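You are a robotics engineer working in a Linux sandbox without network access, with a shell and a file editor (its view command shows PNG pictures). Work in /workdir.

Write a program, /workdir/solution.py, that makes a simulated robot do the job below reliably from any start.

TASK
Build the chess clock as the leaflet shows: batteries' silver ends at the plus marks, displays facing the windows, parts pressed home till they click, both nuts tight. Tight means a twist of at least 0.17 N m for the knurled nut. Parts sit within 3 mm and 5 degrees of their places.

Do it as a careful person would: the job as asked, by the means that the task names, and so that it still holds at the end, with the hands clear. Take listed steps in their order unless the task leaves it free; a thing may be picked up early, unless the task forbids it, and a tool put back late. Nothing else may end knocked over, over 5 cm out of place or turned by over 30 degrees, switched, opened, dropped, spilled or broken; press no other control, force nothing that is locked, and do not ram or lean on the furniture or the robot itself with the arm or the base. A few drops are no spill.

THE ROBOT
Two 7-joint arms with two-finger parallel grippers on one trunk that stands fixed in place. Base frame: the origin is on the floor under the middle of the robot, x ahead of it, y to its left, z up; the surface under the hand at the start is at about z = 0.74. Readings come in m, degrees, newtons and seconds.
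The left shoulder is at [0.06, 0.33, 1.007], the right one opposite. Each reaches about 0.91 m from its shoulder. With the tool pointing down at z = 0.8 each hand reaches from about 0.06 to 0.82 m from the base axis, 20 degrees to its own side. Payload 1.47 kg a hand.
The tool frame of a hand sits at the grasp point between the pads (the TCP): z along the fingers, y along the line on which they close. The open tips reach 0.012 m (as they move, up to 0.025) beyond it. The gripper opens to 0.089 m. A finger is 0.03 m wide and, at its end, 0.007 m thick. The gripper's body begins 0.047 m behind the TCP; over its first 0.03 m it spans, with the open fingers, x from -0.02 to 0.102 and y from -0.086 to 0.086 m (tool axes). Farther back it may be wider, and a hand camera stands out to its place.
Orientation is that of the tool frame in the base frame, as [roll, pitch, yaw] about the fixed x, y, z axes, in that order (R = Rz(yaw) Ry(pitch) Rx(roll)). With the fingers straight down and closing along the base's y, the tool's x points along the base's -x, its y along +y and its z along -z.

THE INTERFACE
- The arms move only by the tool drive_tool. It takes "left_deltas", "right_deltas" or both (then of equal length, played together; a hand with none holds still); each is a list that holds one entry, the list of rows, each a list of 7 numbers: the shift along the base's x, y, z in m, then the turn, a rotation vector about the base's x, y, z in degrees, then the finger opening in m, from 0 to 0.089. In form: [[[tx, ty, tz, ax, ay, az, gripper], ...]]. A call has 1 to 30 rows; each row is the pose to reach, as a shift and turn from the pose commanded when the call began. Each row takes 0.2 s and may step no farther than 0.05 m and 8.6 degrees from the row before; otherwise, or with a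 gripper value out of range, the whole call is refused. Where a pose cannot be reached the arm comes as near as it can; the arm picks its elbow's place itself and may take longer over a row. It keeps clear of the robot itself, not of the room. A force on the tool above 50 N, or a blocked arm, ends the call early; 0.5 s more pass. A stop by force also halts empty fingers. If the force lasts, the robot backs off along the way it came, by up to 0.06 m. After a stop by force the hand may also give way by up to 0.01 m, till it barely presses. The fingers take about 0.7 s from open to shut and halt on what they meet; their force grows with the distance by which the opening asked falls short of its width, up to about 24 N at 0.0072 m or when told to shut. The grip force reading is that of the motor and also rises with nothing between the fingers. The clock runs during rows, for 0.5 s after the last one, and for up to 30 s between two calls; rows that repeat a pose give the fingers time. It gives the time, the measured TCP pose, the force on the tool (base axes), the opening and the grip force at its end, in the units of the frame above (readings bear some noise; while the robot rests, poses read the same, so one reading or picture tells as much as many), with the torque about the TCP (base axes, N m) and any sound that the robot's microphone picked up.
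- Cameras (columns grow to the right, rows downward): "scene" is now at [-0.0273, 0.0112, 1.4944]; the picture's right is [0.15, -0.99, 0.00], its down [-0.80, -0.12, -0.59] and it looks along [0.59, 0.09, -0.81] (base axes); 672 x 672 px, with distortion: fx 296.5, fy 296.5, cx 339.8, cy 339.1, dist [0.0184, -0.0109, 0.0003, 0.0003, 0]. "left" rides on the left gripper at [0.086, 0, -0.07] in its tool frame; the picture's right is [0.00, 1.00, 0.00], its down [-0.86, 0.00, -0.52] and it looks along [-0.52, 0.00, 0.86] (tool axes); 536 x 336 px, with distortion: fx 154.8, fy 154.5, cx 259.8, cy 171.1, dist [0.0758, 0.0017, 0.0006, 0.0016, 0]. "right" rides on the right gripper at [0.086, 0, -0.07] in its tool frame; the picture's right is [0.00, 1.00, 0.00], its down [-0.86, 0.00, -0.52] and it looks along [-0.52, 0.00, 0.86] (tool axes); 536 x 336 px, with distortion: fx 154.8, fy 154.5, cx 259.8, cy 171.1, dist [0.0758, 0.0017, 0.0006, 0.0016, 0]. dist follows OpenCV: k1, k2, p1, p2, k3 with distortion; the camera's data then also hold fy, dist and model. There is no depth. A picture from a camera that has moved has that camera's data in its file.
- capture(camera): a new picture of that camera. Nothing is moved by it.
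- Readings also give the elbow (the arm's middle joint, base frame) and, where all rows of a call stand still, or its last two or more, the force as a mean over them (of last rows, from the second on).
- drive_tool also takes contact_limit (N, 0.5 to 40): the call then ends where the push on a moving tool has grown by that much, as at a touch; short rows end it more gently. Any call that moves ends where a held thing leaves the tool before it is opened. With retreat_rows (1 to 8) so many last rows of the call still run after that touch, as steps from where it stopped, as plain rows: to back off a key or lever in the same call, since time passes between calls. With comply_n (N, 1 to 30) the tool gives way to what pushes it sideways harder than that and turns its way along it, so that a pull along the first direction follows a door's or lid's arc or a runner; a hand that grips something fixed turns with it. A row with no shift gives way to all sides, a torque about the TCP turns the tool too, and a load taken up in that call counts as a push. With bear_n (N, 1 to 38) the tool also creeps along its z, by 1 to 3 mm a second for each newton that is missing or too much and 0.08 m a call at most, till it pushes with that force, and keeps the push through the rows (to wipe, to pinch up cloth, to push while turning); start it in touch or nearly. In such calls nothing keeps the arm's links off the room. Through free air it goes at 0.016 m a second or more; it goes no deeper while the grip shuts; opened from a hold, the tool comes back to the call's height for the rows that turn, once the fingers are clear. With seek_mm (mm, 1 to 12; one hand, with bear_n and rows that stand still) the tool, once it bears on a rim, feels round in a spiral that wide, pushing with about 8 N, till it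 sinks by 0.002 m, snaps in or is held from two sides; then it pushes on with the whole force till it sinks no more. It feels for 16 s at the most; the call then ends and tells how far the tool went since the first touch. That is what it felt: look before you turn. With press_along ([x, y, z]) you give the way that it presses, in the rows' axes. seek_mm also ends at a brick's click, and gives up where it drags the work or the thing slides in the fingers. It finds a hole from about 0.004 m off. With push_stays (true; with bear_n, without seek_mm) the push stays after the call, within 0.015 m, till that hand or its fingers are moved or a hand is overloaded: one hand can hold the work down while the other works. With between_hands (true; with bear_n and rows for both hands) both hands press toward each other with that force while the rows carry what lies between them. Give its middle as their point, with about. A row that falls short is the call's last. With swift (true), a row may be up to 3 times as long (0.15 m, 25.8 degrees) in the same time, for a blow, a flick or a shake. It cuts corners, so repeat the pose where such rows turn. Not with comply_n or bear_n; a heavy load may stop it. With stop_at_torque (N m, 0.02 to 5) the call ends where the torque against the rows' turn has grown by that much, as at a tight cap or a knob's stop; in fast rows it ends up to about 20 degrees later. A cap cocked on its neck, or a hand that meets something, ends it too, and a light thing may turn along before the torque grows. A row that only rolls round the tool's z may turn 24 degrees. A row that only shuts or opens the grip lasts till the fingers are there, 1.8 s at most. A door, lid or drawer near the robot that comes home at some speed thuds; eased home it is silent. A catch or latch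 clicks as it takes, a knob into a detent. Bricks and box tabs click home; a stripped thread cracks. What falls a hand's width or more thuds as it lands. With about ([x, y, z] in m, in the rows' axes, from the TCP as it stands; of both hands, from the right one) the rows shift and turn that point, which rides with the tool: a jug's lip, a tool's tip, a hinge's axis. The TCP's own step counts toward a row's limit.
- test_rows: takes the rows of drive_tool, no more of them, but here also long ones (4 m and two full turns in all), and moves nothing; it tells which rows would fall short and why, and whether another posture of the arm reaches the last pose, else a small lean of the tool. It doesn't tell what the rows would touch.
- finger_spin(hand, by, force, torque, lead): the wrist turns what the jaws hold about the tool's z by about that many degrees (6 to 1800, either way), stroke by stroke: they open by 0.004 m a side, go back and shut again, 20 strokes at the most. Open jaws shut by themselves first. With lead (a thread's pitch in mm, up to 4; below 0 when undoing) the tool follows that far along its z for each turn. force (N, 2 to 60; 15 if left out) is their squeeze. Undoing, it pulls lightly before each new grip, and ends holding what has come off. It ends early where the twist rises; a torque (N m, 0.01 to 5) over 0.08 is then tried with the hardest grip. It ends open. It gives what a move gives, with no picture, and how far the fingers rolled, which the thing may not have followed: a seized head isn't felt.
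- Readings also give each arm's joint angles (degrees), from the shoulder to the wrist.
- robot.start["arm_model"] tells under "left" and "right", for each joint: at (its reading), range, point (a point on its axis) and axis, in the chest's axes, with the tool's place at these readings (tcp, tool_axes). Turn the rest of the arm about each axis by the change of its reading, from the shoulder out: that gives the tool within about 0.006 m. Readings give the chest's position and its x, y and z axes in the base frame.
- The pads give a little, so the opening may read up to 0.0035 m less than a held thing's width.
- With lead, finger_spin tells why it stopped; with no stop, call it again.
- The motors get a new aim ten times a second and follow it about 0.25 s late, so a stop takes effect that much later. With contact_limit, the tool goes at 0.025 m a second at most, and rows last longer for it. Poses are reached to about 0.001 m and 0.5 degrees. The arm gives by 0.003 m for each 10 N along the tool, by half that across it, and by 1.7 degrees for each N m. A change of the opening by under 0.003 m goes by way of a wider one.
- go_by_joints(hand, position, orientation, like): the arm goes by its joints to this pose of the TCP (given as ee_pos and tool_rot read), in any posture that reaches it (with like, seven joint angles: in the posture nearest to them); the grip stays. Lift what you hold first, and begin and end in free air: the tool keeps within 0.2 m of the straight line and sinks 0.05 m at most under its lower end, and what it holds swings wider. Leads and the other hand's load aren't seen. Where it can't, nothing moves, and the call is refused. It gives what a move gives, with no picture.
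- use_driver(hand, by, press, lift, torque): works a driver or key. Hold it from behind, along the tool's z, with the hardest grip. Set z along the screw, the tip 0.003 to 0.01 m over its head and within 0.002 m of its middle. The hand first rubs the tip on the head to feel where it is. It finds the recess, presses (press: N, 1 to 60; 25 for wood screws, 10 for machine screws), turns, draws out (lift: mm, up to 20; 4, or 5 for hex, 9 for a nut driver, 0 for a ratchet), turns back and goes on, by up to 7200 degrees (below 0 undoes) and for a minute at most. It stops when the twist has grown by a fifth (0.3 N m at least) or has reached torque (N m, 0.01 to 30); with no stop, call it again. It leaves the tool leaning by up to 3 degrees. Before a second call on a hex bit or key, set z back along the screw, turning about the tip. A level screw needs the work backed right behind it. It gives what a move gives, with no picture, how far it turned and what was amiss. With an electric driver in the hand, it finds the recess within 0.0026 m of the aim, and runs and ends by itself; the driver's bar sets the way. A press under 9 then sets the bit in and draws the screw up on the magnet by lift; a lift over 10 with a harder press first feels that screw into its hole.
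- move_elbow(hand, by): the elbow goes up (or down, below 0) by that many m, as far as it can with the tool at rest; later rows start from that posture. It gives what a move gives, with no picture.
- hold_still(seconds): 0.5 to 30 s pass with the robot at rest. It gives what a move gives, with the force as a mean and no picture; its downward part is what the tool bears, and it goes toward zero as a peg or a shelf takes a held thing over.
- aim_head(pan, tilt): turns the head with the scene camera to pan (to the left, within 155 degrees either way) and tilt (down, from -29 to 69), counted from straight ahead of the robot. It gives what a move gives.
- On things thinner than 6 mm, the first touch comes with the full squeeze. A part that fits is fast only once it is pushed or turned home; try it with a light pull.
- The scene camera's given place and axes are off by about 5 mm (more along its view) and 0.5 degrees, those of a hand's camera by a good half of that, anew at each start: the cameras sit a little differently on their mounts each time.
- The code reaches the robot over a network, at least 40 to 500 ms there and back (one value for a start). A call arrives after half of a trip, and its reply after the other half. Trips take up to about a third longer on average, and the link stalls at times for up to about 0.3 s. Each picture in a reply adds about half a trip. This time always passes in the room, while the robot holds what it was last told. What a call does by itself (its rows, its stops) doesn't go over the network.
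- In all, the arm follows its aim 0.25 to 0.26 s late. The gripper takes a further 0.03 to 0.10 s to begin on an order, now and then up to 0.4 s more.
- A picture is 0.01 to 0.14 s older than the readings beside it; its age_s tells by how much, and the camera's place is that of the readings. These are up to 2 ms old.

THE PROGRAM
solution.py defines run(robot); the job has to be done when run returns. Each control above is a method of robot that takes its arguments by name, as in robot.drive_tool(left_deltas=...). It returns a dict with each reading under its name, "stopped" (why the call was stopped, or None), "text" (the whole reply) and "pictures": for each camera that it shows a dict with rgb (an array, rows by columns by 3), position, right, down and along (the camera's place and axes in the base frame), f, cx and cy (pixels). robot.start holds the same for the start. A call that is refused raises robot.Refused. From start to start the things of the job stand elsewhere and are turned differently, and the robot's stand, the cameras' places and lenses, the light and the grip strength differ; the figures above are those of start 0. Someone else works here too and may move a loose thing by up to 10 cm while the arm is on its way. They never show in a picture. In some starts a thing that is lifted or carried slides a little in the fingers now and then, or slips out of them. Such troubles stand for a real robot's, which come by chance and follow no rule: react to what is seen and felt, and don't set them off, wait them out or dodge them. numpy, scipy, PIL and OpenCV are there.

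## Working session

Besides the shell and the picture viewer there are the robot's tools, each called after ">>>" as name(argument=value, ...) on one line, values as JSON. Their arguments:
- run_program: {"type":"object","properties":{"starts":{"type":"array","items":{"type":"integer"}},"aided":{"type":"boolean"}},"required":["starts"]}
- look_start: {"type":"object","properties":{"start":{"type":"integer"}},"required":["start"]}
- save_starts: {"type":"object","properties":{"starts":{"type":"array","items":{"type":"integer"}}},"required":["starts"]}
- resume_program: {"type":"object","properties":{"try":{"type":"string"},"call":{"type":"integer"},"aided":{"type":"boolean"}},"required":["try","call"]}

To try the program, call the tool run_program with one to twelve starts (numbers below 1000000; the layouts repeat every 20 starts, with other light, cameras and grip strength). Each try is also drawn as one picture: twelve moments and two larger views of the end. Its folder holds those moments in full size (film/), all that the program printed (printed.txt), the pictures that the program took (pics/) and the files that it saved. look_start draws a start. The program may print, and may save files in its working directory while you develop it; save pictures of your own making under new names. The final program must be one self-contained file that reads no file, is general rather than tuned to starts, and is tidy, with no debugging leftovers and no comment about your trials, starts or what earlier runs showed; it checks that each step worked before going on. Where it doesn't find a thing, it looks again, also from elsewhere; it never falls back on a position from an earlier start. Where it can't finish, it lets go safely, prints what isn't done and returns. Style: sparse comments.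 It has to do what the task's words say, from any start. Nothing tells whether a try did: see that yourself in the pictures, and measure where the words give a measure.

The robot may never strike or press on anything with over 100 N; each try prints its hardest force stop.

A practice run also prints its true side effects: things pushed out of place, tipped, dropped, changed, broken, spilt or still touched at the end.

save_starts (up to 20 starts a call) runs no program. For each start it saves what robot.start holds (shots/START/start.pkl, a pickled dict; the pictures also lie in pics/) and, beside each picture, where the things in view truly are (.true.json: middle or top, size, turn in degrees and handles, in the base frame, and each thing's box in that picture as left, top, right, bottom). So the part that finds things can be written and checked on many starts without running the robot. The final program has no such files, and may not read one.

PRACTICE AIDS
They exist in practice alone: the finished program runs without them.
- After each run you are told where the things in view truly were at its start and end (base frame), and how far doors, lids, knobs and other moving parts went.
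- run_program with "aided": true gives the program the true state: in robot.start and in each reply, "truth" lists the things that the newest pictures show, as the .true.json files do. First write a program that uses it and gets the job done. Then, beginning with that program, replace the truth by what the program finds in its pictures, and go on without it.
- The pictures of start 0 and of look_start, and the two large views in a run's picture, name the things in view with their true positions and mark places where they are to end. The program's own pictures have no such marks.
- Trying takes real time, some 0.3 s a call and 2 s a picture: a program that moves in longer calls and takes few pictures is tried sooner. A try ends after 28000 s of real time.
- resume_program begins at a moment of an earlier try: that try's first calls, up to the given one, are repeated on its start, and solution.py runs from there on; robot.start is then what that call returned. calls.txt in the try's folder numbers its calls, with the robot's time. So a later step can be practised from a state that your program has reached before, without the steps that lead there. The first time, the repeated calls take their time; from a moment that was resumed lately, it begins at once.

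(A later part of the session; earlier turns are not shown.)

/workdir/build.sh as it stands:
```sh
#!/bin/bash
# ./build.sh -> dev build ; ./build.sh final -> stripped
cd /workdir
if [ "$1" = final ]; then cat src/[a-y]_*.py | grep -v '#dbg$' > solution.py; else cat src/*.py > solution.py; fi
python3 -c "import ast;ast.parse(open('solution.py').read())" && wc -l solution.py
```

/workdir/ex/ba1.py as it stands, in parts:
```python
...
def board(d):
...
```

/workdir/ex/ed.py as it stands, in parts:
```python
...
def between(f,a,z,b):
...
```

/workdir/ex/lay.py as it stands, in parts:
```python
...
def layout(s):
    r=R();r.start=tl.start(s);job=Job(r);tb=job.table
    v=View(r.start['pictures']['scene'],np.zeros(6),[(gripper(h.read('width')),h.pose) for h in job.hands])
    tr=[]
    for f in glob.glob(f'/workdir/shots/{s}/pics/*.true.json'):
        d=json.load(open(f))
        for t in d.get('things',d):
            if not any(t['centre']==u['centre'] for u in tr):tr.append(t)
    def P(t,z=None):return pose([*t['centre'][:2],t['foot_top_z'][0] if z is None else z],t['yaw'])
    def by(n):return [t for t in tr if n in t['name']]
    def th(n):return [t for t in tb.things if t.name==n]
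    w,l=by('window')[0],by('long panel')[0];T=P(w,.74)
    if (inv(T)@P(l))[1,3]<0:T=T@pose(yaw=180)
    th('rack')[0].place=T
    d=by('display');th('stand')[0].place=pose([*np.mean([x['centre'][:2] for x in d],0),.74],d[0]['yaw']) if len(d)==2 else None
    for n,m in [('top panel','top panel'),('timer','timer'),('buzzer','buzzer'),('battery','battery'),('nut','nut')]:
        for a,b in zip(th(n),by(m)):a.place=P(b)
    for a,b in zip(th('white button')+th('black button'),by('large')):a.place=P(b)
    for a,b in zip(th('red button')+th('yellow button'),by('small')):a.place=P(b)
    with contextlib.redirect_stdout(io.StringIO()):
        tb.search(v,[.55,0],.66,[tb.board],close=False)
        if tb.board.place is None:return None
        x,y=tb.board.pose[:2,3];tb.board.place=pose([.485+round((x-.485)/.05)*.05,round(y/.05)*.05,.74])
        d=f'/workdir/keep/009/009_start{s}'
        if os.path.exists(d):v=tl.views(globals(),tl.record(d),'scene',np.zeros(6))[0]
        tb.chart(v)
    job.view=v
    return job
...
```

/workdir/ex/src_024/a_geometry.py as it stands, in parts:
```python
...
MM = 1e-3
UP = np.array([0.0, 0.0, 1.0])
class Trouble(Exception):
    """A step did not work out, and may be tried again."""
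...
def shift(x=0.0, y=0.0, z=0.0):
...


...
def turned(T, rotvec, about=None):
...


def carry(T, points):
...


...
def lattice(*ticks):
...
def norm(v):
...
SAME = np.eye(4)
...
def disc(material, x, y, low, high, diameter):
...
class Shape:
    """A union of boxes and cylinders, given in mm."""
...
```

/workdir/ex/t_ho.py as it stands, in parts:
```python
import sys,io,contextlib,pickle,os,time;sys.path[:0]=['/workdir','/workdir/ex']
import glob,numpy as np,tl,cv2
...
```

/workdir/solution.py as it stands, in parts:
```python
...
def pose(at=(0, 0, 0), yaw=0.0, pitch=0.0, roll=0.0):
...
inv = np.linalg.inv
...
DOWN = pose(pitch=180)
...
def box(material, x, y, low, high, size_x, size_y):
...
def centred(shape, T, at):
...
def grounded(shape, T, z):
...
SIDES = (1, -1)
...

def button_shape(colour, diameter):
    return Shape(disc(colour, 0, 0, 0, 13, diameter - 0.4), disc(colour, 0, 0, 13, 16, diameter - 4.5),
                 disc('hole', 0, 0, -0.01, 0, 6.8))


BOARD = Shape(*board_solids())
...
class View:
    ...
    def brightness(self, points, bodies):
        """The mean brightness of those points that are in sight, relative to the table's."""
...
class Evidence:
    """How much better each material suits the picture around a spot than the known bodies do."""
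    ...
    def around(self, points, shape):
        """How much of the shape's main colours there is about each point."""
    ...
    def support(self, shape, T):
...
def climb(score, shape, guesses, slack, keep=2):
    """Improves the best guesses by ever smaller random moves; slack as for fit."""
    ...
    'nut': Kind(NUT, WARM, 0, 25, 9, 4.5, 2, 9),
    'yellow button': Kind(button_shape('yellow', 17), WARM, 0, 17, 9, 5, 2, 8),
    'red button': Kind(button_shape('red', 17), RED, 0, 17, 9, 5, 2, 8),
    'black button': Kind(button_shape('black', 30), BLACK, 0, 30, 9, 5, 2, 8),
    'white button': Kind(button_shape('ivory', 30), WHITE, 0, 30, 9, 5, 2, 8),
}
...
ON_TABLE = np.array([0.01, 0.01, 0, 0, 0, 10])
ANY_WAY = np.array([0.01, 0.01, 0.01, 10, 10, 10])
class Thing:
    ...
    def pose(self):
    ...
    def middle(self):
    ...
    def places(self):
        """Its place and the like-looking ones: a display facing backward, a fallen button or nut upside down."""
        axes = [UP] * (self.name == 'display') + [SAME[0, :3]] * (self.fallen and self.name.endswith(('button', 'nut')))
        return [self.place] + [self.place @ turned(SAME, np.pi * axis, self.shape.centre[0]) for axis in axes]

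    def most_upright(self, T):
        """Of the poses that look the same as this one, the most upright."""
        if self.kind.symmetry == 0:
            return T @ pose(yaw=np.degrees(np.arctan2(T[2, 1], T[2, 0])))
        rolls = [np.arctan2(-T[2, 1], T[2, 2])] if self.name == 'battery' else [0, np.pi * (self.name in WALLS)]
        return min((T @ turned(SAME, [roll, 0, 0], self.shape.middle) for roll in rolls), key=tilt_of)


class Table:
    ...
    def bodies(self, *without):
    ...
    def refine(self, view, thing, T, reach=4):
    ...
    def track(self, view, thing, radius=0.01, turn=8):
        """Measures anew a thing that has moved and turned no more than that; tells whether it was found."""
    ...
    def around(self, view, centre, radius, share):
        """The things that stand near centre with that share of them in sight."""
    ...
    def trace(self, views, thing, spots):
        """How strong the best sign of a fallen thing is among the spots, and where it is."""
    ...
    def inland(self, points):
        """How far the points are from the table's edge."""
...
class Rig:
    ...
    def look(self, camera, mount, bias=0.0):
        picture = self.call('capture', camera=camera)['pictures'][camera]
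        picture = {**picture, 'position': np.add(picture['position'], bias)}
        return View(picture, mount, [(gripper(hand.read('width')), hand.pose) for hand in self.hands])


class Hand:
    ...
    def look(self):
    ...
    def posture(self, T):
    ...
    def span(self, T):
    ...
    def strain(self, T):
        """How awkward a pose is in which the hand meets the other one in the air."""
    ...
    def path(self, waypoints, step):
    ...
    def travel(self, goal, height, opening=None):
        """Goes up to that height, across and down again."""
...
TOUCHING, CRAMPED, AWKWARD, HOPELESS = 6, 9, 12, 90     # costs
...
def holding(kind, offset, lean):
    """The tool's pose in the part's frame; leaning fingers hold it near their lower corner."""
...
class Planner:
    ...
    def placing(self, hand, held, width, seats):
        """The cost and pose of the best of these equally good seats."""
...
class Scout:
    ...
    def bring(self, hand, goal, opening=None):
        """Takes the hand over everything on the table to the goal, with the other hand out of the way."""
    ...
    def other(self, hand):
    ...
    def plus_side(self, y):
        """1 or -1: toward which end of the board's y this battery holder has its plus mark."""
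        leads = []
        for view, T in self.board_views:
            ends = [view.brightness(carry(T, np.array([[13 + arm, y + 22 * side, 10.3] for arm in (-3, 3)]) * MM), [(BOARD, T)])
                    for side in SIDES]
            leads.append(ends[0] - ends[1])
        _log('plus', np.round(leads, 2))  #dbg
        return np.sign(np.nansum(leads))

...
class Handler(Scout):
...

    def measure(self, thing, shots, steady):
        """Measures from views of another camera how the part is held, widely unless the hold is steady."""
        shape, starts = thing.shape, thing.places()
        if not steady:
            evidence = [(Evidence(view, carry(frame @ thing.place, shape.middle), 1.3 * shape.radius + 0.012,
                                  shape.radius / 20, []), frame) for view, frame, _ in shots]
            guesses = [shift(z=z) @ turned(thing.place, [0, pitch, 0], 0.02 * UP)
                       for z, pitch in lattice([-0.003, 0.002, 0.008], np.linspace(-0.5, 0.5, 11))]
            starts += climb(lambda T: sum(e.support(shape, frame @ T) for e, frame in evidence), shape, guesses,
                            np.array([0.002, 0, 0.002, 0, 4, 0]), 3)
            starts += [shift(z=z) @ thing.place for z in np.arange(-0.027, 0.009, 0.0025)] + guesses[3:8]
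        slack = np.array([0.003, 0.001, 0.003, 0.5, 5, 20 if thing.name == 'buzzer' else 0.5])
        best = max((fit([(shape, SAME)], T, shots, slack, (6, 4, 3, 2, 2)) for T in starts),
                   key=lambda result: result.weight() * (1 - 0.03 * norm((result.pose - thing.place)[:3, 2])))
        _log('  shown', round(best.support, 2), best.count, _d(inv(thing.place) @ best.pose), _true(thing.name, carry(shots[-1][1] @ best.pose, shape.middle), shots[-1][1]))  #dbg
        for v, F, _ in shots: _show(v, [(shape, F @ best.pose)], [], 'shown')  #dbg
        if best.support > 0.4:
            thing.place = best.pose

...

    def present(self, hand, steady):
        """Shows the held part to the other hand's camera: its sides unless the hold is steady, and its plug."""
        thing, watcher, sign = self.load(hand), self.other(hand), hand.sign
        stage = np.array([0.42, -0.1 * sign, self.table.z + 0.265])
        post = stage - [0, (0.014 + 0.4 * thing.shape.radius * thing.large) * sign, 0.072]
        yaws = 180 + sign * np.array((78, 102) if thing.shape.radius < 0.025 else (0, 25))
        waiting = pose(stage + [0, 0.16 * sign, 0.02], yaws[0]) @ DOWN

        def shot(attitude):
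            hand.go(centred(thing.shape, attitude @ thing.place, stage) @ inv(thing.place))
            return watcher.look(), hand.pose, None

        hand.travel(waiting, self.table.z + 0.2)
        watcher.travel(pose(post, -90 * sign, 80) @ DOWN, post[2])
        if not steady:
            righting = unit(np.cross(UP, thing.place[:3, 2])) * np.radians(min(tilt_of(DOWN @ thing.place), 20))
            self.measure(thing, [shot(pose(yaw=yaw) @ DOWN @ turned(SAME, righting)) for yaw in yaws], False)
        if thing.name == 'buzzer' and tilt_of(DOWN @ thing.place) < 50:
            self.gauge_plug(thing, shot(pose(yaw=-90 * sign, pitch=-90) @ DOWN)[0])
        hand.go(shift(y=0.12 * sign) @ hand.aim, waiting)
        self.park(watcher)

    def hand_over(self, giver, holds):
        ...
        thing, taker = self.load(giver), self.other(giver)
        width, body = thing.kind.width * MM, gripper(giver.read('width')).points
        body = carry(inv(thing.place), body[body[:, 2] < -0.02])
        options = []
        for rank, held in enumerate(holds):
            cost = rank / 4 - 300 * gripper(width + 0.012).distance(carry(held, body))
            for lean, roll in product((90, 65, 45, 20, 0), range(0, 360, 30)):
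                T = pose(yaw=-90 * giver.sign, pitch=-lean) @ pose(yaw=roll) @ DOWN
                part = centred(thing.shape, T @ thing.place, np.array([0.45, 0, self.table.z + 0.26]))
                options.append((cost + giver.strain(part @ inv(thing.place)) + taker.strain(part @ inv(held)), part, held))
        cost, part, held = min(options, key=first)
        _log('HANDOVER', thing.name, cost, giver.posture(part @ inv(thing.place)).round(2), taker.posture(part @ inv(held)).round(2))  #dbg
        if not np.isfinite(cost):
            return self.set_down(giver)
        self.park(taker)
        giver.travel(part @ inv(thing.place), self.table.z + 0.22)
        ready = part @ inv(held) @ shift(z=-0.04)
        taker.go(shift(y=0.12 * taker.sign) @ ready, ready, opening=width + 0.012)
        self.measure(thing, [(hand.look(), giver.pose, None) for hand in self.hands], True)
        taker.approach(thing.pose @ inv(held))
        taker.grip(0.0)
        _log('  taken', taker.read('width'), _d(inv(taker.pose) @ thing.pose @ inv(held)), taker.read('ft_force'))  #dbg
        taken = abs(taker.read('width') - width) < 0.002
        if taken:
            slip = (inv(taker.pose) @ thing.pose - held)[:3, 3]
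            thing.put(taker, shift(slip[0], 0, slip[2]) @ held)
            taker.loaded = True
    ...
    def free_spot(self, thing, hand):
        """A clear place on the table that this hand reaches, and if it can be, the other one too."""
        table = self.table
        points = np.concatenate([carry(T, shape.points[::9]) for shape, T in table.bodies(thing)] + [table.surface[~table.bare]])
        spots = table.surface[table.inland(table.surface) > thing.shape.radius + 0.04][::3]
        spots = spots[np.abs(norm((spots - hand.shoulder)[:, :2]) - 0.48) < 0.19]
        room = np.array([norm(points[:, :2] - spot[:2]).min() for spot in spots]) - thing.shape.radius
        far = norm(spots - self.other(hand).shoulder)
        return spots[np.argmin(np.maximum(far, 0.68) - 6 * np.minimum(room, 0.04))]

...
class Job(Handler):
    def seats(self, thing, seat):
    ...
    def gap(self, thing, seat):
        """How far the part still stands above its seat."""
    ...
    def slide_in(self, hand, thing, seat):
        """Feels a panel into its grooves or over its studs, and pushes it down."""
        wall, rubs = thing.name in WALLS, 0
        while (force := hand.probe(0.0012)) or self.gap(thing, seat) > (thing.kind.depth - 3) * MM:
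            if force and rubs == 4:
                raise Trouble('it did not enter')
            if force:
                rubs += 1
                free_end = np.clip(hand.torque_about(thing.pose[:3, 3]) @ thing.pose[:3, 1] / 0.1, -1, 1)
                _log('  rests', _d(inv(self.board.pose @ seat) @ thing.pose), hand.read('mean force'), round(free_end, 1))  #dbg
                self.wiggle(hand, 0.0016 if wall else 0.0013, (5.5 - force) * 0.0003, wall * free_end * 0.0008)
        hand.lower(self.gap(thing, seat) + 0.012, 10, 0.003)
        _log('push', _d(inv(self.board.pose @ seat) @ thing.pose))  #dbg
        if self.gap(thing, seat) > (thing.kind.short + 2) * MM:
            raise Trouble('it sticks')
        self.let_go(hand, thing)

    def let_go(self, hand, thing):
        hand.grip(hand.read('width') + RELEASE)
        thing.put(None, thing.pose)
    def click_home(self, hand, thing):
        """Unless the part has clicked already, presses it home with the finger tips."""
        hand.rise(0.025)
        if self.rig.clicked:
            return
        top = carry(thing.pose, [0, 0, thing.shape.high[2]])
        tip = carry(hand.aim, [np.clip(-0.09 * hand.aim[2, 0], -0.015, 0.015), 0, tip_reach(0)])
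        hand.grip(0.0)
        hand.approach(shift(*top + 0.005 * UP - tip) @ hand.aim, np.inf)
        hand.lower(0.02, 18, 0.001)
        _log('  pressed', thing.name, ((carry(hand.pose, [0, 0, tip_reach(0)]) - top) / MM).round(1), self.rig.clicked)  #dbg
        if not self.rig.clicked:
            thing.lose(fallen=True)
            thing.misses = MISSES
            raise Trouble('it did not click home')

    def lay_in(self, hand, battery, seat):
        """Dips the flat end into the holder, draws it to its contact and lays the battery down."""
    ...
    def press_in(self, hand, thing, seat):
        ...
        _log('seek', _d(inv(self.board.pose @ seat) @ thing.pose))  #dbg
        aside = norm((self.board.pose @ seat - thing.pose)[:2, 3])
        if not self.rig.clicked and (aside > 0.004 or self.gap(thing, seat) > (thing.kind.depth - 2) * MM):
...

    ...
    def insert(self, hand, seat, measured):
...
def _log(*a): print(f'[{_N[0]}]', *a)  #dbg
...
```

```bash
cd /workdir; python3 - <<'E'
import sys; sys.path.insert(0,'/workdir/ex'); from ed import *
between('d','        """Its place and the like-looking ones','    def most_upright','''        """Its place and, after a fall, those that look alike: a display backward, a button or nut upside down."""
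        axes = [UP] * (self.name == 'display') + [SAME[0, :3]] * self.name.endswith(('button', 'nut'))
        flips = [turned(SAME, np.pi * axis, self.shape.centre[0]) for axis in axes if self.fallen]
        return [self.place @ flip for flip in [SAME] + flips]

''')
between('h','    def measure(self','        slack = np.array([0.003, 0.001','''    def measure(self, thing, shots):
        """Measures from views of another camera how the part is held."""
        shape = thing.shape
        evidence = [(Evidence(view, carry(frame @ thing.place, shape.middle), 1.3 * shape.radius + 0.012,
                              shape.radius / 20, []), frame) for view, frame, _ in shots]
        guesses = [shift(z=z) @ turned(thing.place, [0, pitch, 0], 0.02 * UP)
                   for z, pitch in lattice([-0.003, 0.002, 0.008], np.linspace(-0.5, 0.5, 11))]
        starts = climb(lambda T: sum(e.support(shape, frame @ T) for e, frame in evidence), shape, guesses,
                       np.array([0.002, 0, 0.002, 0, 4, 0]), 3)
        starts += thing.places() + guesses[3:8] + [shift(z=z) @ thing.place for z in np.arange(-0.027, 0.009, 0.0025)]
''')
sub('h',"for yaw in yaws], False)","for yaw in yaws])")
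sub('h',"for hand in self.hands], True)","for hand in self.hands])")
sub('h','''    def present(self, hand, steady):''','''    def stage(self):
        """Where the hands meet: over the table, short of the board."""
        return np.array([max(self.board.middle[0] - 0.09, 0.44), 0, self.table.z + 0.26])

    def present(self, hand, steady):''')
sub('h',"stage = np.array([0.42, -0.1 * sign, self.table.z + 0.265])","stage = self.stage() - [0, 0.07 * sign, 0]")
sub('h',"hand.travel(waiting, self.table.z + 0.2)","self.bring(hand, waiting)")
sub('h',"np.array([0.45, 0, self.table.z + 0.26]))","self.stage())")
sub('h','''        return spots[np.argmin(np.maximum(far, 0.68) - 6 * np.minimum(room, 0.04))]''','''        inland = np.minimum(table.inland(spots), 0.12)
        return spots[np.argmin(np.maximum(far, 0.68) - 6 * np.minimum(room, 0.04) - inland / 2)]''')
between('h','''        aside = norm((self.board.pose @ seat - thing.pose)[:2, 3])''','''        self.let_go(hand, thing)
        self.click_home(hand, thing)

    def screw_on''','''        if not self.rig.clicked:
            self.table.track(hand.look(), self.board)
            aside = norm((self.board.pose @ seat - thing.pose)[:2, 3])
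            if aside > 0.004 or self.gap(thing, seat) > (thing.kind.depth - 2) * MM:
                raise Trouble('it did not enter')
''')
between('b','def button_shape','BOARD = ','''def button_shape(colour, diameter, cap):
    return Shape(disc(colour, 0, 0, 0, 13, diameter - 0.4), disc(colour, 0, 0, 13, 16, cap),
                 disc('hole', 0, 0, -0.01, 0, 6.8))


''')
sub('d',"'yellow', 17)","'yellow', 17, 11)");sub('d',"'red', 17)","'red', 17, 11)")
sub('d',"'black', 30)","'black', 30, 25.5)");sub('d',"'ivory', 30)","'ivory', 30, 25.5)")
E
./build.sh final; awk 'length>120{print FILENAME": "FNR": "length": "$0}' solution.py; cat src/a_geometry.py
```

```text
1888 solution.py
solution.py: 246: 121: BUZZER = Shape(disc('black', 0, 0, 5.6, 16.3, 15), box('plug', 0, 0, 0, 5.6, 8, 8), disc('white', 0, 0, 16.3, 16.5, 2.6))
solution.py: 537: 121:         return ndimage.map_coordinates(ndimage.gaussian_filter(gain, 2.2), (flat - self.ticks[0]).T / self.cell, order=1)
solution.py: 714: 126:                 result = max(result, self.refine(view, thing, guess, 8), key=lambda r: r.support * min(r.count, result.count))
solution.py: 739: 121:                         options.append(((score + result.support) / 2 if close else score, result.pose, thing.name, spot))
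solution.py: 774: 127:         signs = np.sqrt([self.evidence(view, thing, centre, radius, cell).around(spots, shape) for view in views]).mean(0) ** 2
solution.py: 782: 125:         seed = self.trace(views, thing, lattice(spot[0] + ticks, spot[1] + ticks, self.z + np.arange(0.004, 0.09, 0.004)))[1]
solution.py: 802: 132:             starts = [(0, T, ANY_WAY)] + [(0.1, grounded(shape, T, z), ON_TABLE) for z in floors if np.abs(T[2, :3]).max() > 0.9999]
solution.py: 806: 130:         rough = climb(score, shape, [centred(shape, T, at) for T in attitudes for at in (seed, spot)], 2 * stride * ANY_WAY, 1)[0]
solution.py: 1183: 121:                     handed = min((self.placing(other, held, self.width, seats[:2])[0] for held in holds), default=np.inf)
solution.py: 1277: 122:         ring = [(50, -12, 0.06), (100, 18, -0.06), (155, -12, -0.06), (205, 18, 0.06), (260, -12, 0.06), (310, 10, -0.06)]
solution.py: 1405: 128:             ends = [view.brightness(carry(T, np.array([[13 + arm, y + 22 * side, 10.3] for arm in (-3, 3)]) * MM), [(BOARD, T)])
solution.py: 1541: 123:                 options.append((cost + giver.strain(part @ inv(thing.place)) + taker.strain(part @ inv(held)), part, held))
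solution.py: 1566: 129:         points = np.concatenate([carry(T, shape.points[::9]) for shape, T in table.bodies(thing)] + [table.surface[~table.bare]])
"""Builds the chess clock kit: finds each part with the cameras, fits it and checks the fit."""
import re
from contextlib import suppress
from dataclasses import dataclass
from functools import lru_cache
from itertools import product
from operator import itemgetter

import cv2
import numpy as np
from scipy import ndimage
from scipy.spatial.transform import Rotation

MM = 1e-3
UP = np.array([0.0, 0.0, 1.0])


class Trouble(Exception):
    """A step did not work out, and may be tried again."""


class Defeat(Exception):
    """A step cannot be done."""


# ---------------------------------------------------------------- poses (4 x 4 matrices)

def pose(at=(0, 0, 0), yaw=0.0, pitch=0.0, roll=0.0):
    T = np.eye(4)
    T[:3, :3] = Rotation.from_euler('xyz', [roll, pitch, yaw], degrees=True).as_matrix()
    T[:3, 3] = at
    return T


def shift(x=0.0, y=0.0, z=0.0):
    T = np.eye(4)
    T[:3, 3] = x, y, z
    return T


def twist(v):
    T = shift(*v[:3])
    T[:3, :3] = Rotation.from_rotvec(v[3:]).as_matrix()
    return T


def turned(T, rotvec, about=None):
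    about = T[:3, 3] if about is None else about
    return twist([*about, *rotvec]) @ shift(*-about) @ T


def carry(T, points):
    return np.asarray(points) @ T[:3, :3].T + T[:3, 3]


def rotvec_of(T):
    return Rotation.from_matrix(T[:3, :3]).as_rotvec()


def yaw_of(T):
    return np.degrees(np.arctan2(T[1, 0] - T[0, 1], T[0, 0] + T[1, 1]))


def tilt_of(T):
    return np.degrees(np.arccos(np.clip(T[2, 2], -1, 1)))


def lattice(*ticks):
    return np.stack(np.meshgrid(*ticks, indexing='ij'), -1).reshape(-1, len(ticks))


def wrap(angle, period=360.0):
    return (angle + period / 2) % period - period / 2


def norm(v):
    return np.linalg.norm(v, axis=-1)


def unit(v):
    return v / (norm(v)[..., None] + 1e-12)


inv = np.linalg.inv
first = itemgetter(0)
SAME = np.eye(4)
DOWN = pose(pitch=180)


# ---------------------------------------------------------------- solid models

COLOURS = dict(table=(150, 150, 150), green=(39, 80, 58), black=(42, 41, 42), white=(220, 220, 212),
               steel=(128, 123, 112), blue=(42, 61, 114), wood=(205, 165, 108), rack=(175, 122, 72),
               brass=(120, 87, 24), red=(180, 51, 42), yellow=(225, 190, 45), lcd=(112, 113, 90),
               hole=(10, 10, 10), groove=(12, 32, 20), ivory=(220, 220, 208), plug=(95, 94, 98))
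MATERIALS = list(COLOURS)
RGB = np.array(list(COLOURS.values()), float)
FACE_UP = np.array(list({**COLOURS, 'lcd': (165, 176, 153)}.values()), float)


def box(material, x, y, low, high, size_x, size_y):
    return material, -1, (x, y, (low + high) / 2), (size_x, size_y, high - low)


def disc(material, x, y, low, high, diameter):
    return material, 2, (x, y, (low + high) / 2), (diameter, diameter, high - low)


def rod(material, begin, end, z, diameter):
    return material, 0, ((begin + end) / 2, 0, z), (end - begin, diameter, diameter)


class Shape:
    """A union of boxes and cylinders, given in mm."""

    def __init__(self, *solids):
        self.material = [MATERIALS.index(s[0]) for s in solids]
        self.axis = [s[1] for s in solids]
        self.centre = np.array([s[2] for s in solids]) * MM
        self.half = np.array([s[3] for s in solids]) * MM / 2
        self.low = (self.centre - self.half).min(0)
        self.high = (self.centre + self.half).max(0)
        self.middle = (self.low + self.high) / 2
        self.radius = norm(self.high - self.low) / 2
        self.corners = np.array(list(product(*zip(self.low, self.high))))
        self.step = float(np.clip(self.radius / 30, 0.6 * MM, 2 * MM))
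        edges = [e for i in range(len(solids)) for e in self._edges(i)]
        self.points, self.tangents = (np.concatenate(e) for e in zip(*edges))

    def _line(self, i, axis, through):
        n = int(2 * self.half[i, axis] / self.step)
        u = np.tile(np.roll([0.0, *through], axis), (n, 1))
        u[:, axis] = np.linspace(-1, 1, n + 2)[1:-1]
        return self.centre[i] + self.half[i] * u, np.tile(np.eye(3)[axis], (n, 1))

    def _edges(self, i):
        axis = self.axis[i]
        if axis < 0:
            return [self._line(i, a, through) for a in range(3) for through in product((-1, 1), repeat=2)]
        n = max(12, int(2 * np.pi * self.half[i, 1] / self.step))
        t = np.arange(n) * 2 * np.pi / n
        along = np.roll(np.stack([0 * t, -np.sin(t), np.cos(t)], 1), axis, 1)
        rims = [np.roll(np.stack([0 * t + end, np.cos(t), np.sin(t)], 1), axis, 1) for end in (-1, 1)]
        return [(self.centre[i] + self.half[i] * rim, along) for rim in rims]

    def outline(self, eye):
        """Points and directions of all edges, with the flanks of cylinders as seen from eye."""
        edges = [(self.points, self.tangents)]
        for i, axis in enumerate(self.axis):
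            a, b = np.roll(eye - self.centre[i], -axis)[1:]
            if axis >= 0 and np.hypot(a, b) > self.half[i, 1]:
                for side in (-1, 1):
                    t = np.arctan2(b, a) + side * np.arccos(self.half[i, 1] / np.hypot(a, b))
                    edges.append(self._line(i, axis, (np.cos(t), np.sin(t))))
        return [np.concatenate(e) for e in zip(*edges)]

    def cast(self, eye, rays):
        """For each ray, how far along it the shape is met, and the material there."""
        def slab(low, high, d):
            a, b = (low - eye)[:, None] / d, (high - eye)[:, None] / d
            return np.minimum(a, b).max(0), np.maximum(a, b).min(0)

        depth, material = np.full(len(rays), np.inf), np.zeros(len(rays), int)
        d = np.where(np.abs(rays) < 1e-12, 1e-12, rays).T
        enter, leave = slab(self.low, self.high, d)
        near = np.nonzero((enter <= leave) & (leave > 0))[0]
        d = d[:, near]
        for m, axis, centre, half in zip(self.material if len(near) else (), self.axis, self.centre, self.half):
            enter, leave = slab(centre - half, centre + half, d)
            if axis >= 0:
                across, offset = np.delete(d, axis, 0), np.delete(eye - centre, axis)
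                a, b = (across ** 2).sum(0), offset @ across
                root = np.sqrt(np.maximum(b * b - a * (offset @ offset - half[1] ** 2), 0))
                enter, leave = np.maximum(enter, (-b - root) / a), np.minimum(leave, (-b + root) / a)
            hit = (enter < leave) & (enter > 0) & (enter < depth[near])
            depth[near[hit]], material[near[hit]] = enter[hit], m
        return depth, material

    def distance(self, points):
        """The least distance from the points to the solids' bounding boxes; below 0 inside."""
        points = points[((points > self.low - 0.02) & (points < self.high + 0.02)).all(1)]
        q = np.abs(points[:, None] - self.centre) - self.half
        return (norm(np.maximum(q, 0)) + np.minimum(q.max(2), 0)).min(initial=0.02)


def centred(shape, T, at):
    return shift(*at - carry(T, shape.middle)) @ T


def grounded(shape, T, z):
    return shift(z=z - carry(T, shape.points)[:, 2].min()) @ T


def apart(shape, A, B):
    """How far the shape's corners move between two poses."""
    return norm(carry(A, shape.corners) - carry(B, shape.corners)).max()


def cast(bodies, eye, rays):
    """Like Shape.cast for a list of (shape, pose); also gives the index of the body met."""
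    depth, material, body = np.full(len(rays), np.inf), np.zeros(len(rays), int), np.full(len(rays), -1)
    for i, (shape, T) in enumerate(bodies):
        d, m = shape.cast(carry(inv(T), eye), rays @ T[:3, :3])
        nearer = d < depth
        depth[nearer], material[nearer], body[nearer] = d[nearer], m[nearer], i
    return depth, material, body
```

```bash
cd /workdir; cat src/c_vision.py; cat ex/mk.py
```

```text
# ---------------------------------------------------------------- pictures

GREY, BLACK, GREEN, BLUE, RED, WARM, WHITE, HIDDEN = range(8)
HUE = np.array([dict(green=GREEN, groove=GREEN, black=BLACK, hole=BLACK, white=WHITE, ivory=WHITE, blue=BLUE,
                     red=RED, wood=WARM, rack=WARM, brass=WARM, yellow=WARM).get(m, GREY) for m in MATERIALS])


class View:
    """A picture. mount is the camera's running correction, robot the robot's bodies in sight."""

    def __init__(self, picture, mount, robot):
        self.image = picture['rgb'].astype(np.float32)
        self.lens = np.array([[picture['f'], 0, picture['cx']],
                              [0, picture.get('fy', picture['f']), picture['cy']], [0, 0, 1]])
        self.distortion = np.array(picture.get('dist', np.zeros(5)), float)
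        self.given = shift(*picture['position'])
        axes = np.stack([picture['right'], picture['down'], picture['along']], 1)
        self.given[:3, :3] = Rotation.from_matrix(axes).as_matrix()
        self.mount, self.robot = mount, robot
        self.grey = commonest_grey(self.image[:len(self.image) * 2 // 3:3, ::3].reshape(-1, 3), np.full(3, 150.0))

    @property
    def camera(self):
        return self.given @ twist(self.mount)

    @property
    def eye(self):
        return self.camera[:3, 3]

    def pixels(self, points):
        q = carry(inv(self.camera), points)
        x, y = (q[..., i] / np.maximum(q[..., 2], 1e-3) for i in (0, 1))
        k1, k2, p1, p2, _ = self.distortion
        r2 = np.minimum(x * x + y * y, 4)
        k = 1 + k1 * r2 + k2 * r2 * r2
        bent = np.stack([x * k + 2 * p1 * x * y + p2 * (r2 + 2 * x * x),
                         y * k + p1 * (r2 + 2 * y * y) + 2 * p2 * x * y], -1)
        return np.clip(bent * self.lens.diagonal()[:2] + self.lens[:2, 2], -1e4, 1e4)

    def inside(self, uv, margin=2):
        return ((uv > margin) & (uv < np.array(self.image.shape[1::-1]) - 1 - margin)).all(-1)

    def colours(self, uv):
        rows = np.array_split(uv.astype(np.float32).reshape(1, -1, 2), uv.size // 60000 + 1, 1)
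        rgb = [cv2.remap(self.image, row, None, cv2.INTER_CUBIC, borderMode=cv2.BORDER_REPLICATE) for row in rows]
        return np.hstack(rgb).reshape(*uv.shape[:-1], 3)

    def sees(self, points, bodies=()):
        free = cast([*bodies, *self.robot], self.eye, points - self.eye)[0] > 0.997
        return free & self.inside(self.pixels(points))

    def brightness(self, points, bodies):
        """The mean brightness of those points that are in sight, relative to the table's."""
        points = points[self.sees(points, bodies)]
        return (self.colours(self.pixels(points)) / self.grey).mean() if len(points) else np.nan


def commonest_grey(rgb, guess):
    ratio = rgb / guess
    rgb = rgb[(ratio.min(1) > 0.72 * ratio.max(1)) & (ratio.min(1) > 0.5)]
    if len(rgb) < 50:
        return guess
    grey = np.median(rgb, 0)
    for _ in range(3):
        away = norm(rgb - grey)
        grey = rgb[away <= np.median(away)].mean(0)
    return grey


def hues(rgb):
    """Names colours that are given relative to the table's."""
    r, g, b = np.moveaxis(rgb, -1, 0)
    tests = [(g - r > 0.2 * g + 0.02) & (g > b), (b - r > 0.25 * b + 0.06) & (b > g), r - g > 0.4 * r + 0.08,
             r - b > 0.22 * r + 0.09, rgb.max(-1) < 0.56, rgb.min(-1) > 1.2]
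    return np.select(tests, [GREEN, BLUE, RED, WARM, BLACK, WHITE], GREY)


def tone(rgb):
    """A colour with most of its brightness taken out."""
    level = np.log(np.abs(rgb) + 8)
    return level - 0.8 * level.mean(-1, keepdims=True)


class Plan:
    """A square of a level plane as one view shows it, with known bodies blanked out."""

    def __init__(self, view, centre, radius, cell, known=()):
        self.view, self.cell = view, cell
        ticks = np.arange(-int(radius / cell), int(radius / cell) + 1) * cell
        self.grid = centre + np.stack(np.meshgrid(ticks, ticks, [0.0], indexing='ij'), -1)[:, :, 0]
        uv = view.pixels(self.grid)
        shown = view.inside(uv) & (self.render(view.robot) == 0)
        rgb = view.colours(uv)
        self.rgb = rgb / commonest_grey(rgb[shown & (norm(self.grid - centre) < 0.2)], view.grey)
        self.known = self.render(known) > 0
        self.every_hue = np.where(shown, hues(self.rgb), HIDDEN)
        self.hue = np.where(self.known, HIDDEN, self.every_hue)

    def render(self, bodies):
        eye = self.view.eye
        return cast(bodies, eye, self.grid.reshape(-1, 3) - eye)[1].reshape(self.grid.shape[:2])

    def prefers(self, these, those):
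        """From 1 to -1: whether the colours suit these or those bodies, where they differ."""
        a, b = self.render(these), self.render(those)
        differ = (a != b) & (self.hue != HIDDEN)
        seen, a, b = (tone(c[differ]) for c in (self.rgb * RGB[0], RGB[a], RGB[b]))
        return ((norm(seen - b) - norm(seen - a)) / norm(a - b)).sum() / (differ.sum() + 3)

    def match(self, bodies, key):
        """How well the bodies suit the picture when shifted; gives the best score and shift."""
        eye, origin, size = self.view.eye, self.grid[0, 0], len(self.grid)
        rays = np.concatenate([carry(T, s.corners) for s, T in bodies]) - eye
        if rays[:, 2].max() > -0.01:
            return -1.0, np.zeros(3)
        cells = (eye + rays * (origin[2] - eye[2]) / rays[:, 2:] - origin)[:, :2] / self.cell
        low, high = np.floor(cells.min(0)).astype(int) - 4, np.ceil(cells.max(0)).astype(int) + 5
        if (high - low).max() > size:
            return -1.0, np.zeros(3)
        cells = np.stack(np.mgrid[low[0]:high[0], low[1]:high[1], :1], -1)[:, :, 0]
        depth, material, _ = cast(bodies, eye, origin + cells.reshape(-1, 3) * self.cell - eye)
        solid = np.isfinite(depth).reshape(cells.shape[:2])
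        hue = HUE[material].reshape(solid.shape)
        rim = cv2.dilate(solid.astype(np.uint8), np.ones((7, 7), np.uint8)).astype(bool) & (hue == GREY)
        area = max((hue != GREY).sum(), 1)
        templates = {h: (hue == h) / area for h in {key, *np.unique(hue)} - {GREY}}
        templates[key] -= 0.7 * rim / max(rim.sum(), 1)
        templates[HIDDEN] = 0.4 * (hue != GREY) / area
        total = sum(cv2.matchTemplate((self.hue == h).astype(np.float32), t.astype(np.float32), cv2.TM_CCORR)
                    for h, t in templates.items())
        best = np.unravel_index(total.argmax(), total.shape)
        return float(total[best]), np.append(best - low, 0) * self.cell

    def blobs(self, key):
        """The middle and area of each patch of that hue that no known body explains."""
        label = cv2.connectedComponents((self.every_hue == key).astype(np.uint8))[1]
        masks = (label == i for i in np.nonzero(np.bincount(label.ravel()) >= 4)[0] if i)
        return [(self.grid[m].mean(0), m.sum() * self.cell ** 2) for m in masks if self.known[m].mean() < 0.4]


# ---------------------------------------------------------------- fitting models to edges

def find_edges(view, bodies, others, reach):
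    """Pairs the bodies' visible outline with picture edges up to reach pixels away.

    Any change of colour will do where the background is unknown (others is None) or a white part may be shaded.
    """
    eye, scene = view.eye, [*bodies, *(others or ()), *view.robot]
    outlines = [(*s.outline(carry(inv(T), eye)), T) for s, T in bodies]
    points = np.concatenate([carry(T, p) for p, _, T in outlines])
    tangents = np.concatenate([t @ T[:3, :3].T for _, t, T in outlines])
    keep = view.inside(view.pixels(points), reach + 2)
    keep[keep] = cast(scene, eye, points[keep] - eye)[0] > 0.997
    points, tangents = points[keep], tangents[keep]

    uv = view.pixels(points)
    slope = np.stack([view.pixels(points + e * 1e-5) - uv for e in np.eye(3)], 2) / 1e-5
    along = np.einsum('nij,nj->ni', slope, tangents)
    normal = unit(along[:, ::-1] * (-1, 1))
    gradient = np.einsum('ni,nij->nj', normal, slope)
    pixel = gradient / (norm(gradient)[:, None] ** 2 + 1e-9)
    flanks = np.concatenate([points + k * pixel - eye for k in (-1.5, -0.15, 0.15, 1.5)])
    _, material, body = (a.reshape(4, -1) for a in cast(scene, eye, flanks))
    contrast = RGB[material[2]] - RGB[material[1]]
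    keep = ((material[0] == material[1]) & (material[2] == material[3]) & (norm(contrast) > 1)
            & (norm(along) > 0.3 * norm(gradient)))
    if not keep.any():
        return np.zeros((0, 3)), np.zeros((0, 3)), np.zeros(0), np.zeros(0)

    steps = np.arange(-reach - 1, reach + 1.1, 0.5)
    profile = view.colours(uv[keep, None] + steps[:, None] * normal[keep, None]) * (150 / view.grey)
    change = profile[:, 2:] - profile[:, :-2]
    vague = np.isin(material[1:3, keep], [MATERIALS.index('ivory')] + [0] * (others is None)).any(0)
    rise = np.where(vague[:, None], norm(change) - 2, np.einsum('nsc,nc->ns', change, unit(contrast[keep])))
    before, here, after = rise[:, :-2], rise[:, 1:-1], rise[:, 2:]
    peaks = np.where((here >= before) & (here >= after), here, 0)
    best = np.arange(len(rise)), (peaks * (1 - 0.3 * np.abs(steps[2:-2]) / reach)).argmax(1)
    bend = np.minimum(before[best] - 2 * here[best] + after[best], -1e-6)
    offset = steps[2:-2][best[1]] + np.clip(0.25 * (before[best] - after[best]) / bend, -0.25, 0.25)
    return points[keep], gradient[keep], offset, np.clip((peaks[best] - 3) / 12, 0, 1)


@dataclass
class Fit:
    pose: np.ndarray
    support: float      # the share of the outline that lies on an edge
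    count: int

    def weight(self):
        return self.support * np.sqrt(self.count)


def fit(members, start, shots, slack, reaches=(4, 3, 2, 2), mounts=()):
    """Moves a rigid group of (shape, place in the group) until its outline lies on the pictures' edges.

    A shot is (view, frame, other bodies); the pose is relative to the frame. slack is the expected
    error along and about the frame's axes, in m and degrees. Camera mounts listed are corrected too.
    """
    T, moved = start, np.zeros(6)
    middle = np.mean([carry(place, s.middle) for s, place in members], 0)
    scale = np.array([*slack[:3], *np.radians(slack[3:]), *[0.004, 0.004, 0.004, 0.007, 0.007, 0.007] * len(mounts)])
    for reach in reaches:
        rows, offsets, weights = [], [], []
        for view, frame, others in shots:
            bodies = [(s, frame @ T @ place) for s, place in members]
            points, gradient, offset, weight = find_edges(view, bodies, others, reach)
            lever = np.cross(points - carry(frame @ T, middle), gradient)
            row = [gradient @ frame[:3, :3], lever @ frame[:3, :3]]
            for mount in mounts:
                axes = -view.camera[:3, :3] * (mount is view.mount)
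                row += [gradient @ axes, np.cross(points - view.eye, gradient) @ axes]
            rows.append(np.hstack(row) * scale)
            offsets.append(offset)
            weights.append(weight)
        J, offset, weight = np.concatenate(rows), np.concatenate(offsets), np.concatenate(weights)
        trust = 0.5 * weight / (1 + (offset / max(0.5, reach - 2)) ** 2)
        state = np.concatenate([moved, *mounts]) / np.maximum(scale, 1e-9)
        covariance = inv(J.T @ (J * trust[:, None]) + np.eye(len(scale)))
        change = covariance @ (J.T @ (trust * offset) - state) * scale
        moved += change[:6]
        T = shift(*change[:3]) @ turned(T, change[3:6], carry(T, middle))
        for i, mount in enumerate(mounts, 1):
            mount += change[6 * i:6 * i + 6]
    return Fit(T, ((np.abs(offset) < 0.8) & (weight > 0.15)).sum() / max(len(offset), 1), len(offset))


# ---------------------------------------------------------------- finding a part in any attitude

class Evidence:
    """How much better each material suits the picture around a spot than the known bodies do."""

    def __init__(self, view, centre, radius, cell, known):
        self.eye, self.ahead, self.cell = view.eye, centre - view.eye, cell
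        across = unit(np.cross(self.ahead, view.camera[:3, 1]))
        self.axes, self.ticks = np.array([across, unit(np.cross(self.ahead, across))]), np.arange(-radius, radius, cell)
        self.rays = self.ahead + lattice(self.ticks, self.ticks) @ self.axes
        self.depth, behind, _ = cast([*known, *view.robot], self.eye, self.rays)
        uv = view.pixels(self.eye + self.rays)
        seen, expected = tone(view.colours(uv) / view.grey * RGB[0])[:, None], tone(RGB[behind])[:, None]
        self.gain = (norm(seen - expected) - norm(seen - tone(FACE_UP))) / (norm(expected - tone(FACE_UP)) + 0.05)
        self.gain[~view.inside(uv)] = 0

    def around(self, points, shape):
        """How much of the shape's main colours there is about each point."""
        main = [m for m in shape.material[:2] if MATERIALS[m] not in ('steel', 'plug')]
        gain = np.maximum(self.gain[:, main].max(1), 0).reshape(len(self.ticks), -1)
        rays = points - self.eye
        flat = rays @ self.axes.T * (self.ahead @ self.ahead) / np.maximum(rays @ self.ahead, 1e-6)[:, None]
        return ndimage.map_coordinates(ndimage.gaussian_filter(gain, 2.2), (flat - self.ticks[0]).T / self.cell, order=1)

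    def support(self, shape, T):
        depth, material = shape.cast(carry(inv(T), self.eye), self.rays @ T[:3, :3])
        shown = depth < self.depth
        return self.gain[shown, material[shown]].sum() * self.cell ** 2


def climb(score, shape, guesses, slack, keep=2):
    """Improves the best guesses by ever smaller random moves; slack as for fit."""
    random = np.random.default_rng(0)
    scale = np.array([*slack[:3], *np.radians(slack[3:])])
    pool = [(score(T), T) for T in guesses]
    for count, size in ((6 * keep, 1), (3 * keep, 0.5), (2 * keep, 0.3), (keep, 0.15)):
        pool = sorted(pool, key=first, reverse=True)[:count]
        for i, _ in product(range(len(pool)), range(30)):
            move, T = size * scale * random.normal(size=6) * (random.random(6) < 0.5), pool[i][1]
            T = shift(*move[:3]) @ turned(T, move[3:], carry(T, shape.middle))
            pool[i] = max(pool[i], (score(T), T), key=first)
    return [T for _, T in pool]


"""python3 ex/mk.py 'PLANS dict' seed 'where list': dev build + drop hook"""
import sys,os;sys.path[:0]=['/workdir'];import tl
os.system('./build.sh')
ys={s:list(tl.start(s)['left_ee_pos'])+list(tl.start(s)['right_ee_pos']) for s in range(20)}
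open('solution.py','a').write(f'\n_YS={ys}\n_PLANS={sys.argv[1]}\n_SEED={sys.argv[2]}\n_WHERE={sys.argv[3]}\n'+open('ex/x_drop.py').read())
```

```bash
cd /workdir; python3 - <<'E'
import sys; sys.path.insert(0,'/workdir/ex'); from ed import *
sub('b',"box('plug', 0, 0, 0, 5.6, 8, 8), disc('white'","box('plug', 0, 0, 0, 5.6, 8, 8),\n               disc('white'")
sub('c','''        gain = np.maximum(self.gain[:, main].max(1), 0).reshape(len(self.ticks), -1)
''','''        gain = ndimage.gaussian_filter(np.maximum(self.gain[:, main].max(1), 0).reshape(len(self.ticks), -1), 2.2)
''')
sub('c',"ndimage.map_coordinates(ndimage.gaussian_filter(gain, 2.2), ","ndimage.map_coordinates(gain, ")
sub('d',"result = max(result, self.refine(view, thing, guess, 8), key=lambda r: r.support * min(r.count, result.count))",
"rival = self.refine(view, thing, guess, 8)\n                result = max(result, rival, key=lambda r: r.support * min(r.count, result.count))")
sub('d',"options.append(((score + result.support) / 2 if close else score, result.pose, thing.name, spot))",
"score = (score + result.support) / 2 if close else score\n                        options.append((score, result.pose, thing.name, spot))")
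sub('d',"signs = np.sqrt([self.evidence(view, thing, centre, radius, cell).around(spots, shape) for view in views]).mean(0) ** 2",
"signs = [self.evidence(view, thing, centre, radius, cell).around(spots, shape) for view in views]\n        signs = np.sqrt(signs).mean(0) ** 2")
sub('d',"seed = self.trace(views, thing, lattice(spot[0] + ticks, spot[1] + ticks, self.z + np.arange(0.004, 0.09, 0.004)))[1]",
"space = lattice(spot[0] + ticks, spot[1] + ticks, self.z + np.arange(0.004, 0.09, 0.004))\n        seed = self.trace(views, thing, space)[1]")
sub('d',"starts = [(0, T, ANY_WAY)] + [(0.1, grounded(shape, T, z), ON_TABLE) for z in floors if np.abs(T[2, :3]).max() > 0.9999]",
"flat = np.abs(T[2, :3]).max() > 0.9999\n            starts = [(0, T, ANY_WAY)] + [(0.1, grounded(shape, T, z), ON_TABLE) for z in floors if flat]")
sub('d',"rough = climb(score, shape, [centred(shape, T, at) for T in attitudes for at in (seed, spot)], 2 * stride * ANY_WAY, 1)[0]",
"guesses = [centred(shape, T, at) for T in attitudes for at in (seed, spot)]\n        rough = climb(score, shape, guesses, 2 * stride * ANY_WAY, 1)[0]")
sub('f',"""handed = min((self.placing(other, held, self.width, seats[:2])[0] for held in holds), default=np.inf)
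                    onward = AWKWARD + (min(handed, 6) if holds else AWKWARD)""",
"""handed = [self.placing(other, held, self.width, seats[:2])[0] for held in holds]
                    onward = AWKWARD + (min(6, *handed) if holds else AWKWARD)""")
sub('g',"ring = [(50, -12, 0.06), (100, 18, -0.06), (155, -12, -0.06), (205, 18, 0.06), (260, -12, 0.06), (310, 10, -0.06)]",
"ring = [(50, -12, 0.06), (100, 18, -0.06), (155, -12, -0.06),\n                (205, 18, 0.06), (260, -12, 0.06), (310, 10, -0.06)]")
between('g',"        leads = []\n        for view, T in self.board_views","        _log('plus'","""        marks = [lattice([10, 16], [y + 22 * side], [10.3]) * MM for side in SIDES]
        leads = []
        for view, T in self.board_views:
            ends = [view.brightness(carry(T, arms), [(BOARD, T)]) for arms in marks]
            leads.append(ends[0] - ends[1])
""")
sub('h',"options.append((cost + giver.strain(part @ inv(thing.place)) + taker.strain(part @ inv(held)), part, held))",
"strain = giver.strain(part @ inv(thing.place)) + taker.strain(part @ inv(held))\n                options.append((cost + strain, part, held))")
sub('h',"points = np.concatenate([carry(T, shape.points[::9]) for shape, T in table.bodies(thing)] + [table.surface[~table.bare]])",
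"outlines = [carry(T, shape.points[::9]) for shape, T in table.bodies(thing)]\n        points = np.concatenate(outlines + [table.surface[~table.bare]])")
E
./build.sh final; awk 'length>120' solution.py | wc -l; ./build.sh
cat > ex/t_stage.py <<'E'
import sys;sys.path[:0]=['/workdir/ex']
from lay import *
for s in (0,3,7,5,6):
    job=layout(s); st=job.stage(); print(s,job.board.middle,st,'inland',job.table.inland(st))
    for hand in job.hands:
        sign=hand.sign; w=job.other(hand)
        for name in ('buzzer','display','long panel','top panel'):
            thing=next(t for t in job.table.things if t.name==name)
            held=inv(holding(thing.kind,thing.kind.offsets[0],0))
            stage=st-[0,0.07*sign,0]
            post = stage - [0, (0.014 + 0.4 * thing.shape.radius * thing.large) * sign, 0.072]
            yaws = 180 + sign * np.array((78, 102) if thing.shape.radius < 0.025 else (0, 25))
            waiting = pose(stage + [0, 0.16 * sign, 0.02], yaws[0]) @ DOWN
            P=[waiting]+[centred(thing.shape,a@held,stage)@inv(held) for a in [pose(yaw=y)@DOWN for y in yaws]+[pose(yaw=-90*sign,pitch=-90)@DOWN]*(name=='buzzer')]
            W=pose(post,-90*sign,80)@DOWN
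            if sign==1: print('  ',hand.side,name,[(round(hand.span(T),3),int(hand.posture(T)[3])) for T in P],(round(w.span(W),3),w.posture(W).round(0)[3:]))
    print('  spot',job.free_spot(thing,job.hands[0]))
E
OMP_NUM_THREADS=1 python3 ex/t_stage.py
```

```text
1898 solution.py
0
1987 solution.py
0 [0.48 0.1  0.78] [0.44 0.   1.  ] inland 0.1757201
   left buzzer [(np.float64(0.455), 290), (np.float64(0.544), 304), (np.float64(0.544), 328), (np.float64(0.33), 314)] (np.float64(0.306), array([237.,  80.,   0.]))
   left display [(np.float64(0.455), 212), (np.float64(0.545), 226), (np.float64(0.545), 251)] (np.float64(0.306), array([237.,  80.,   0.]))
   left long panel [(np.float64(0.455), 212), (np.float64(0.534), 228), (np.float64(0.542), 253)] (np.float64(0.307), array([241.,  80.,   0.]))
   left top panel [(np.float64(0.455), 212), (np.float64(0.543), 226), (np.float64(0.543), 251)] (np.float64(0.308), array([242.,  80.,   0.]))
  spot [ 0.47 -0.08  0.74]
3 [0.54 0.05 0.78] [0.45 0.   1.  ] inland 0.13370001
   left buzzer [(np.float64(0.458), 289), (np.float64(0.547), 304), (np.float64(0.547), 328), (np.float64(0.335), 314)] (np.float64(0.311), array([237.,  80.,   0.]))
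   left display [(np.float64(0.458), 211), (np.float64(0.548), 226), (np.float64(0.548), 251)] (np.float64(0.311), array([237.,  80.,   0.]))
   left long panel [(np.float64(0.458), 211), (np.float64(0.537), 228), (np.float64(0.545), 253)] (np.float64(0.312), array([241.,  80.,   0.]))
   left top panel [(np.float64(0.458), 211), (np.float64(0.546), 226), (np.float64(0.546), 251)] (np.float64(0.313), array([242.,  80.,   0.]))
  spot [0.49 0.52 0.74]
7 [ 0.58 -0.05  0.78] [0.49 0.   1.  ] inland 0.13370001
   left buzzer [(np.float64(0.495), 286), (np.float64(0.579), 300), (np.float64(0.579), 324), (np.float64(0.381), 310)] (np.float64(0.361), array([241.,  80.,   0.]))
   left display [(np.float64(0.495), 208), (np.float64(0.58), 222), (np.float64(0.58), 247)] (np.float64(0.361), array([241.,  80.,   0.]))
   left long panel [(np.float64(0.495), 208), (np.float64(0.567), 224), (np.float64(0.575), 249)] (np.float64(0.362), array([244.,  80.,   0.]))
   left top panel [(np.float64(0.495), 208), (np.float64(0.578), 222), (np.float64(0.578), 247)] (np.float64(0.363), array([245.,  80.,   0.]))
  spot [0.71 0.43 0.74]
5 [ 0.64 -0.1   0.78] [0.55 0.   1.  ] inland 0.1310316
   left buzzer [(np.float64(0.533), 284), (np.float64(0.613), 297), (np.float64(0.613), 321), (np.float64(0.429), 307)] (np.float64(0.41), array([243.,  80.,   0.]))
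   left display [(np.float64(0.533), 206), (np.float64(0.614), 219), (np.float64(0.614), 244)] (np.float64(0.41), array([243.,  80.,   0.]))
   left long panel [(np.float64(0.533), 206), (np.float64(0.6), 221), (np.float64(0.607), 246)] (np.float64(0.411), array([246.,  80.,   0.]))
   left top panel [(np.float64(0.533), 206), (np.float64(0.612), 219), (np.float64(0.612), 244)] (np.float64(0.412), array([247.,  80.,   0.]))
  spot [0.57 0.05 0.74]
6 [0.64 0.05 0.78] [0.55 0.   1.  ] inland 0.14134003
   left buzzer [(np.float64(0.533), 284), (np.float64(0.613), 297), (np.float64(0.613), 321), (np.float64(0.429), 307)] (np.float64(0.41), array([243.,  80.,   0.]))
   left display [(np.float64(0.533), 206), (np.float64(0.614), 219), (np.float64(0.614), 244)] (np.float64(0.41), array([243.,  80.,   0.]))
   left long panel [(np.float64(0.533), 206), (np.float64(0.6), 221), (np.float64(0.607), 246)] (np.float64(0.411), array([246.,  80.,   0.]))
   left top panel [(np.float64(0.533), 206), (np.float64(0.612), 219), (np.float64(0.612), 244)] (np.float64(0.412), array([247.,  80.,   0.]))
  spot [ 0.59 -0.08  0.74]
```

```bash
cd /workdir; python3 - <<'E'
import sys; sys.path.insert(0,'/workdir/ex'); from ed import *
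sub('h',"max(self.board.middle[0] - 0.09, 0.44)","np.clip(self.board.middle[0] - 0.09, 0.44, 0.53)")
E
./build.sh; cp -r src ex/src_025
```

```text
1987 solution.py
```

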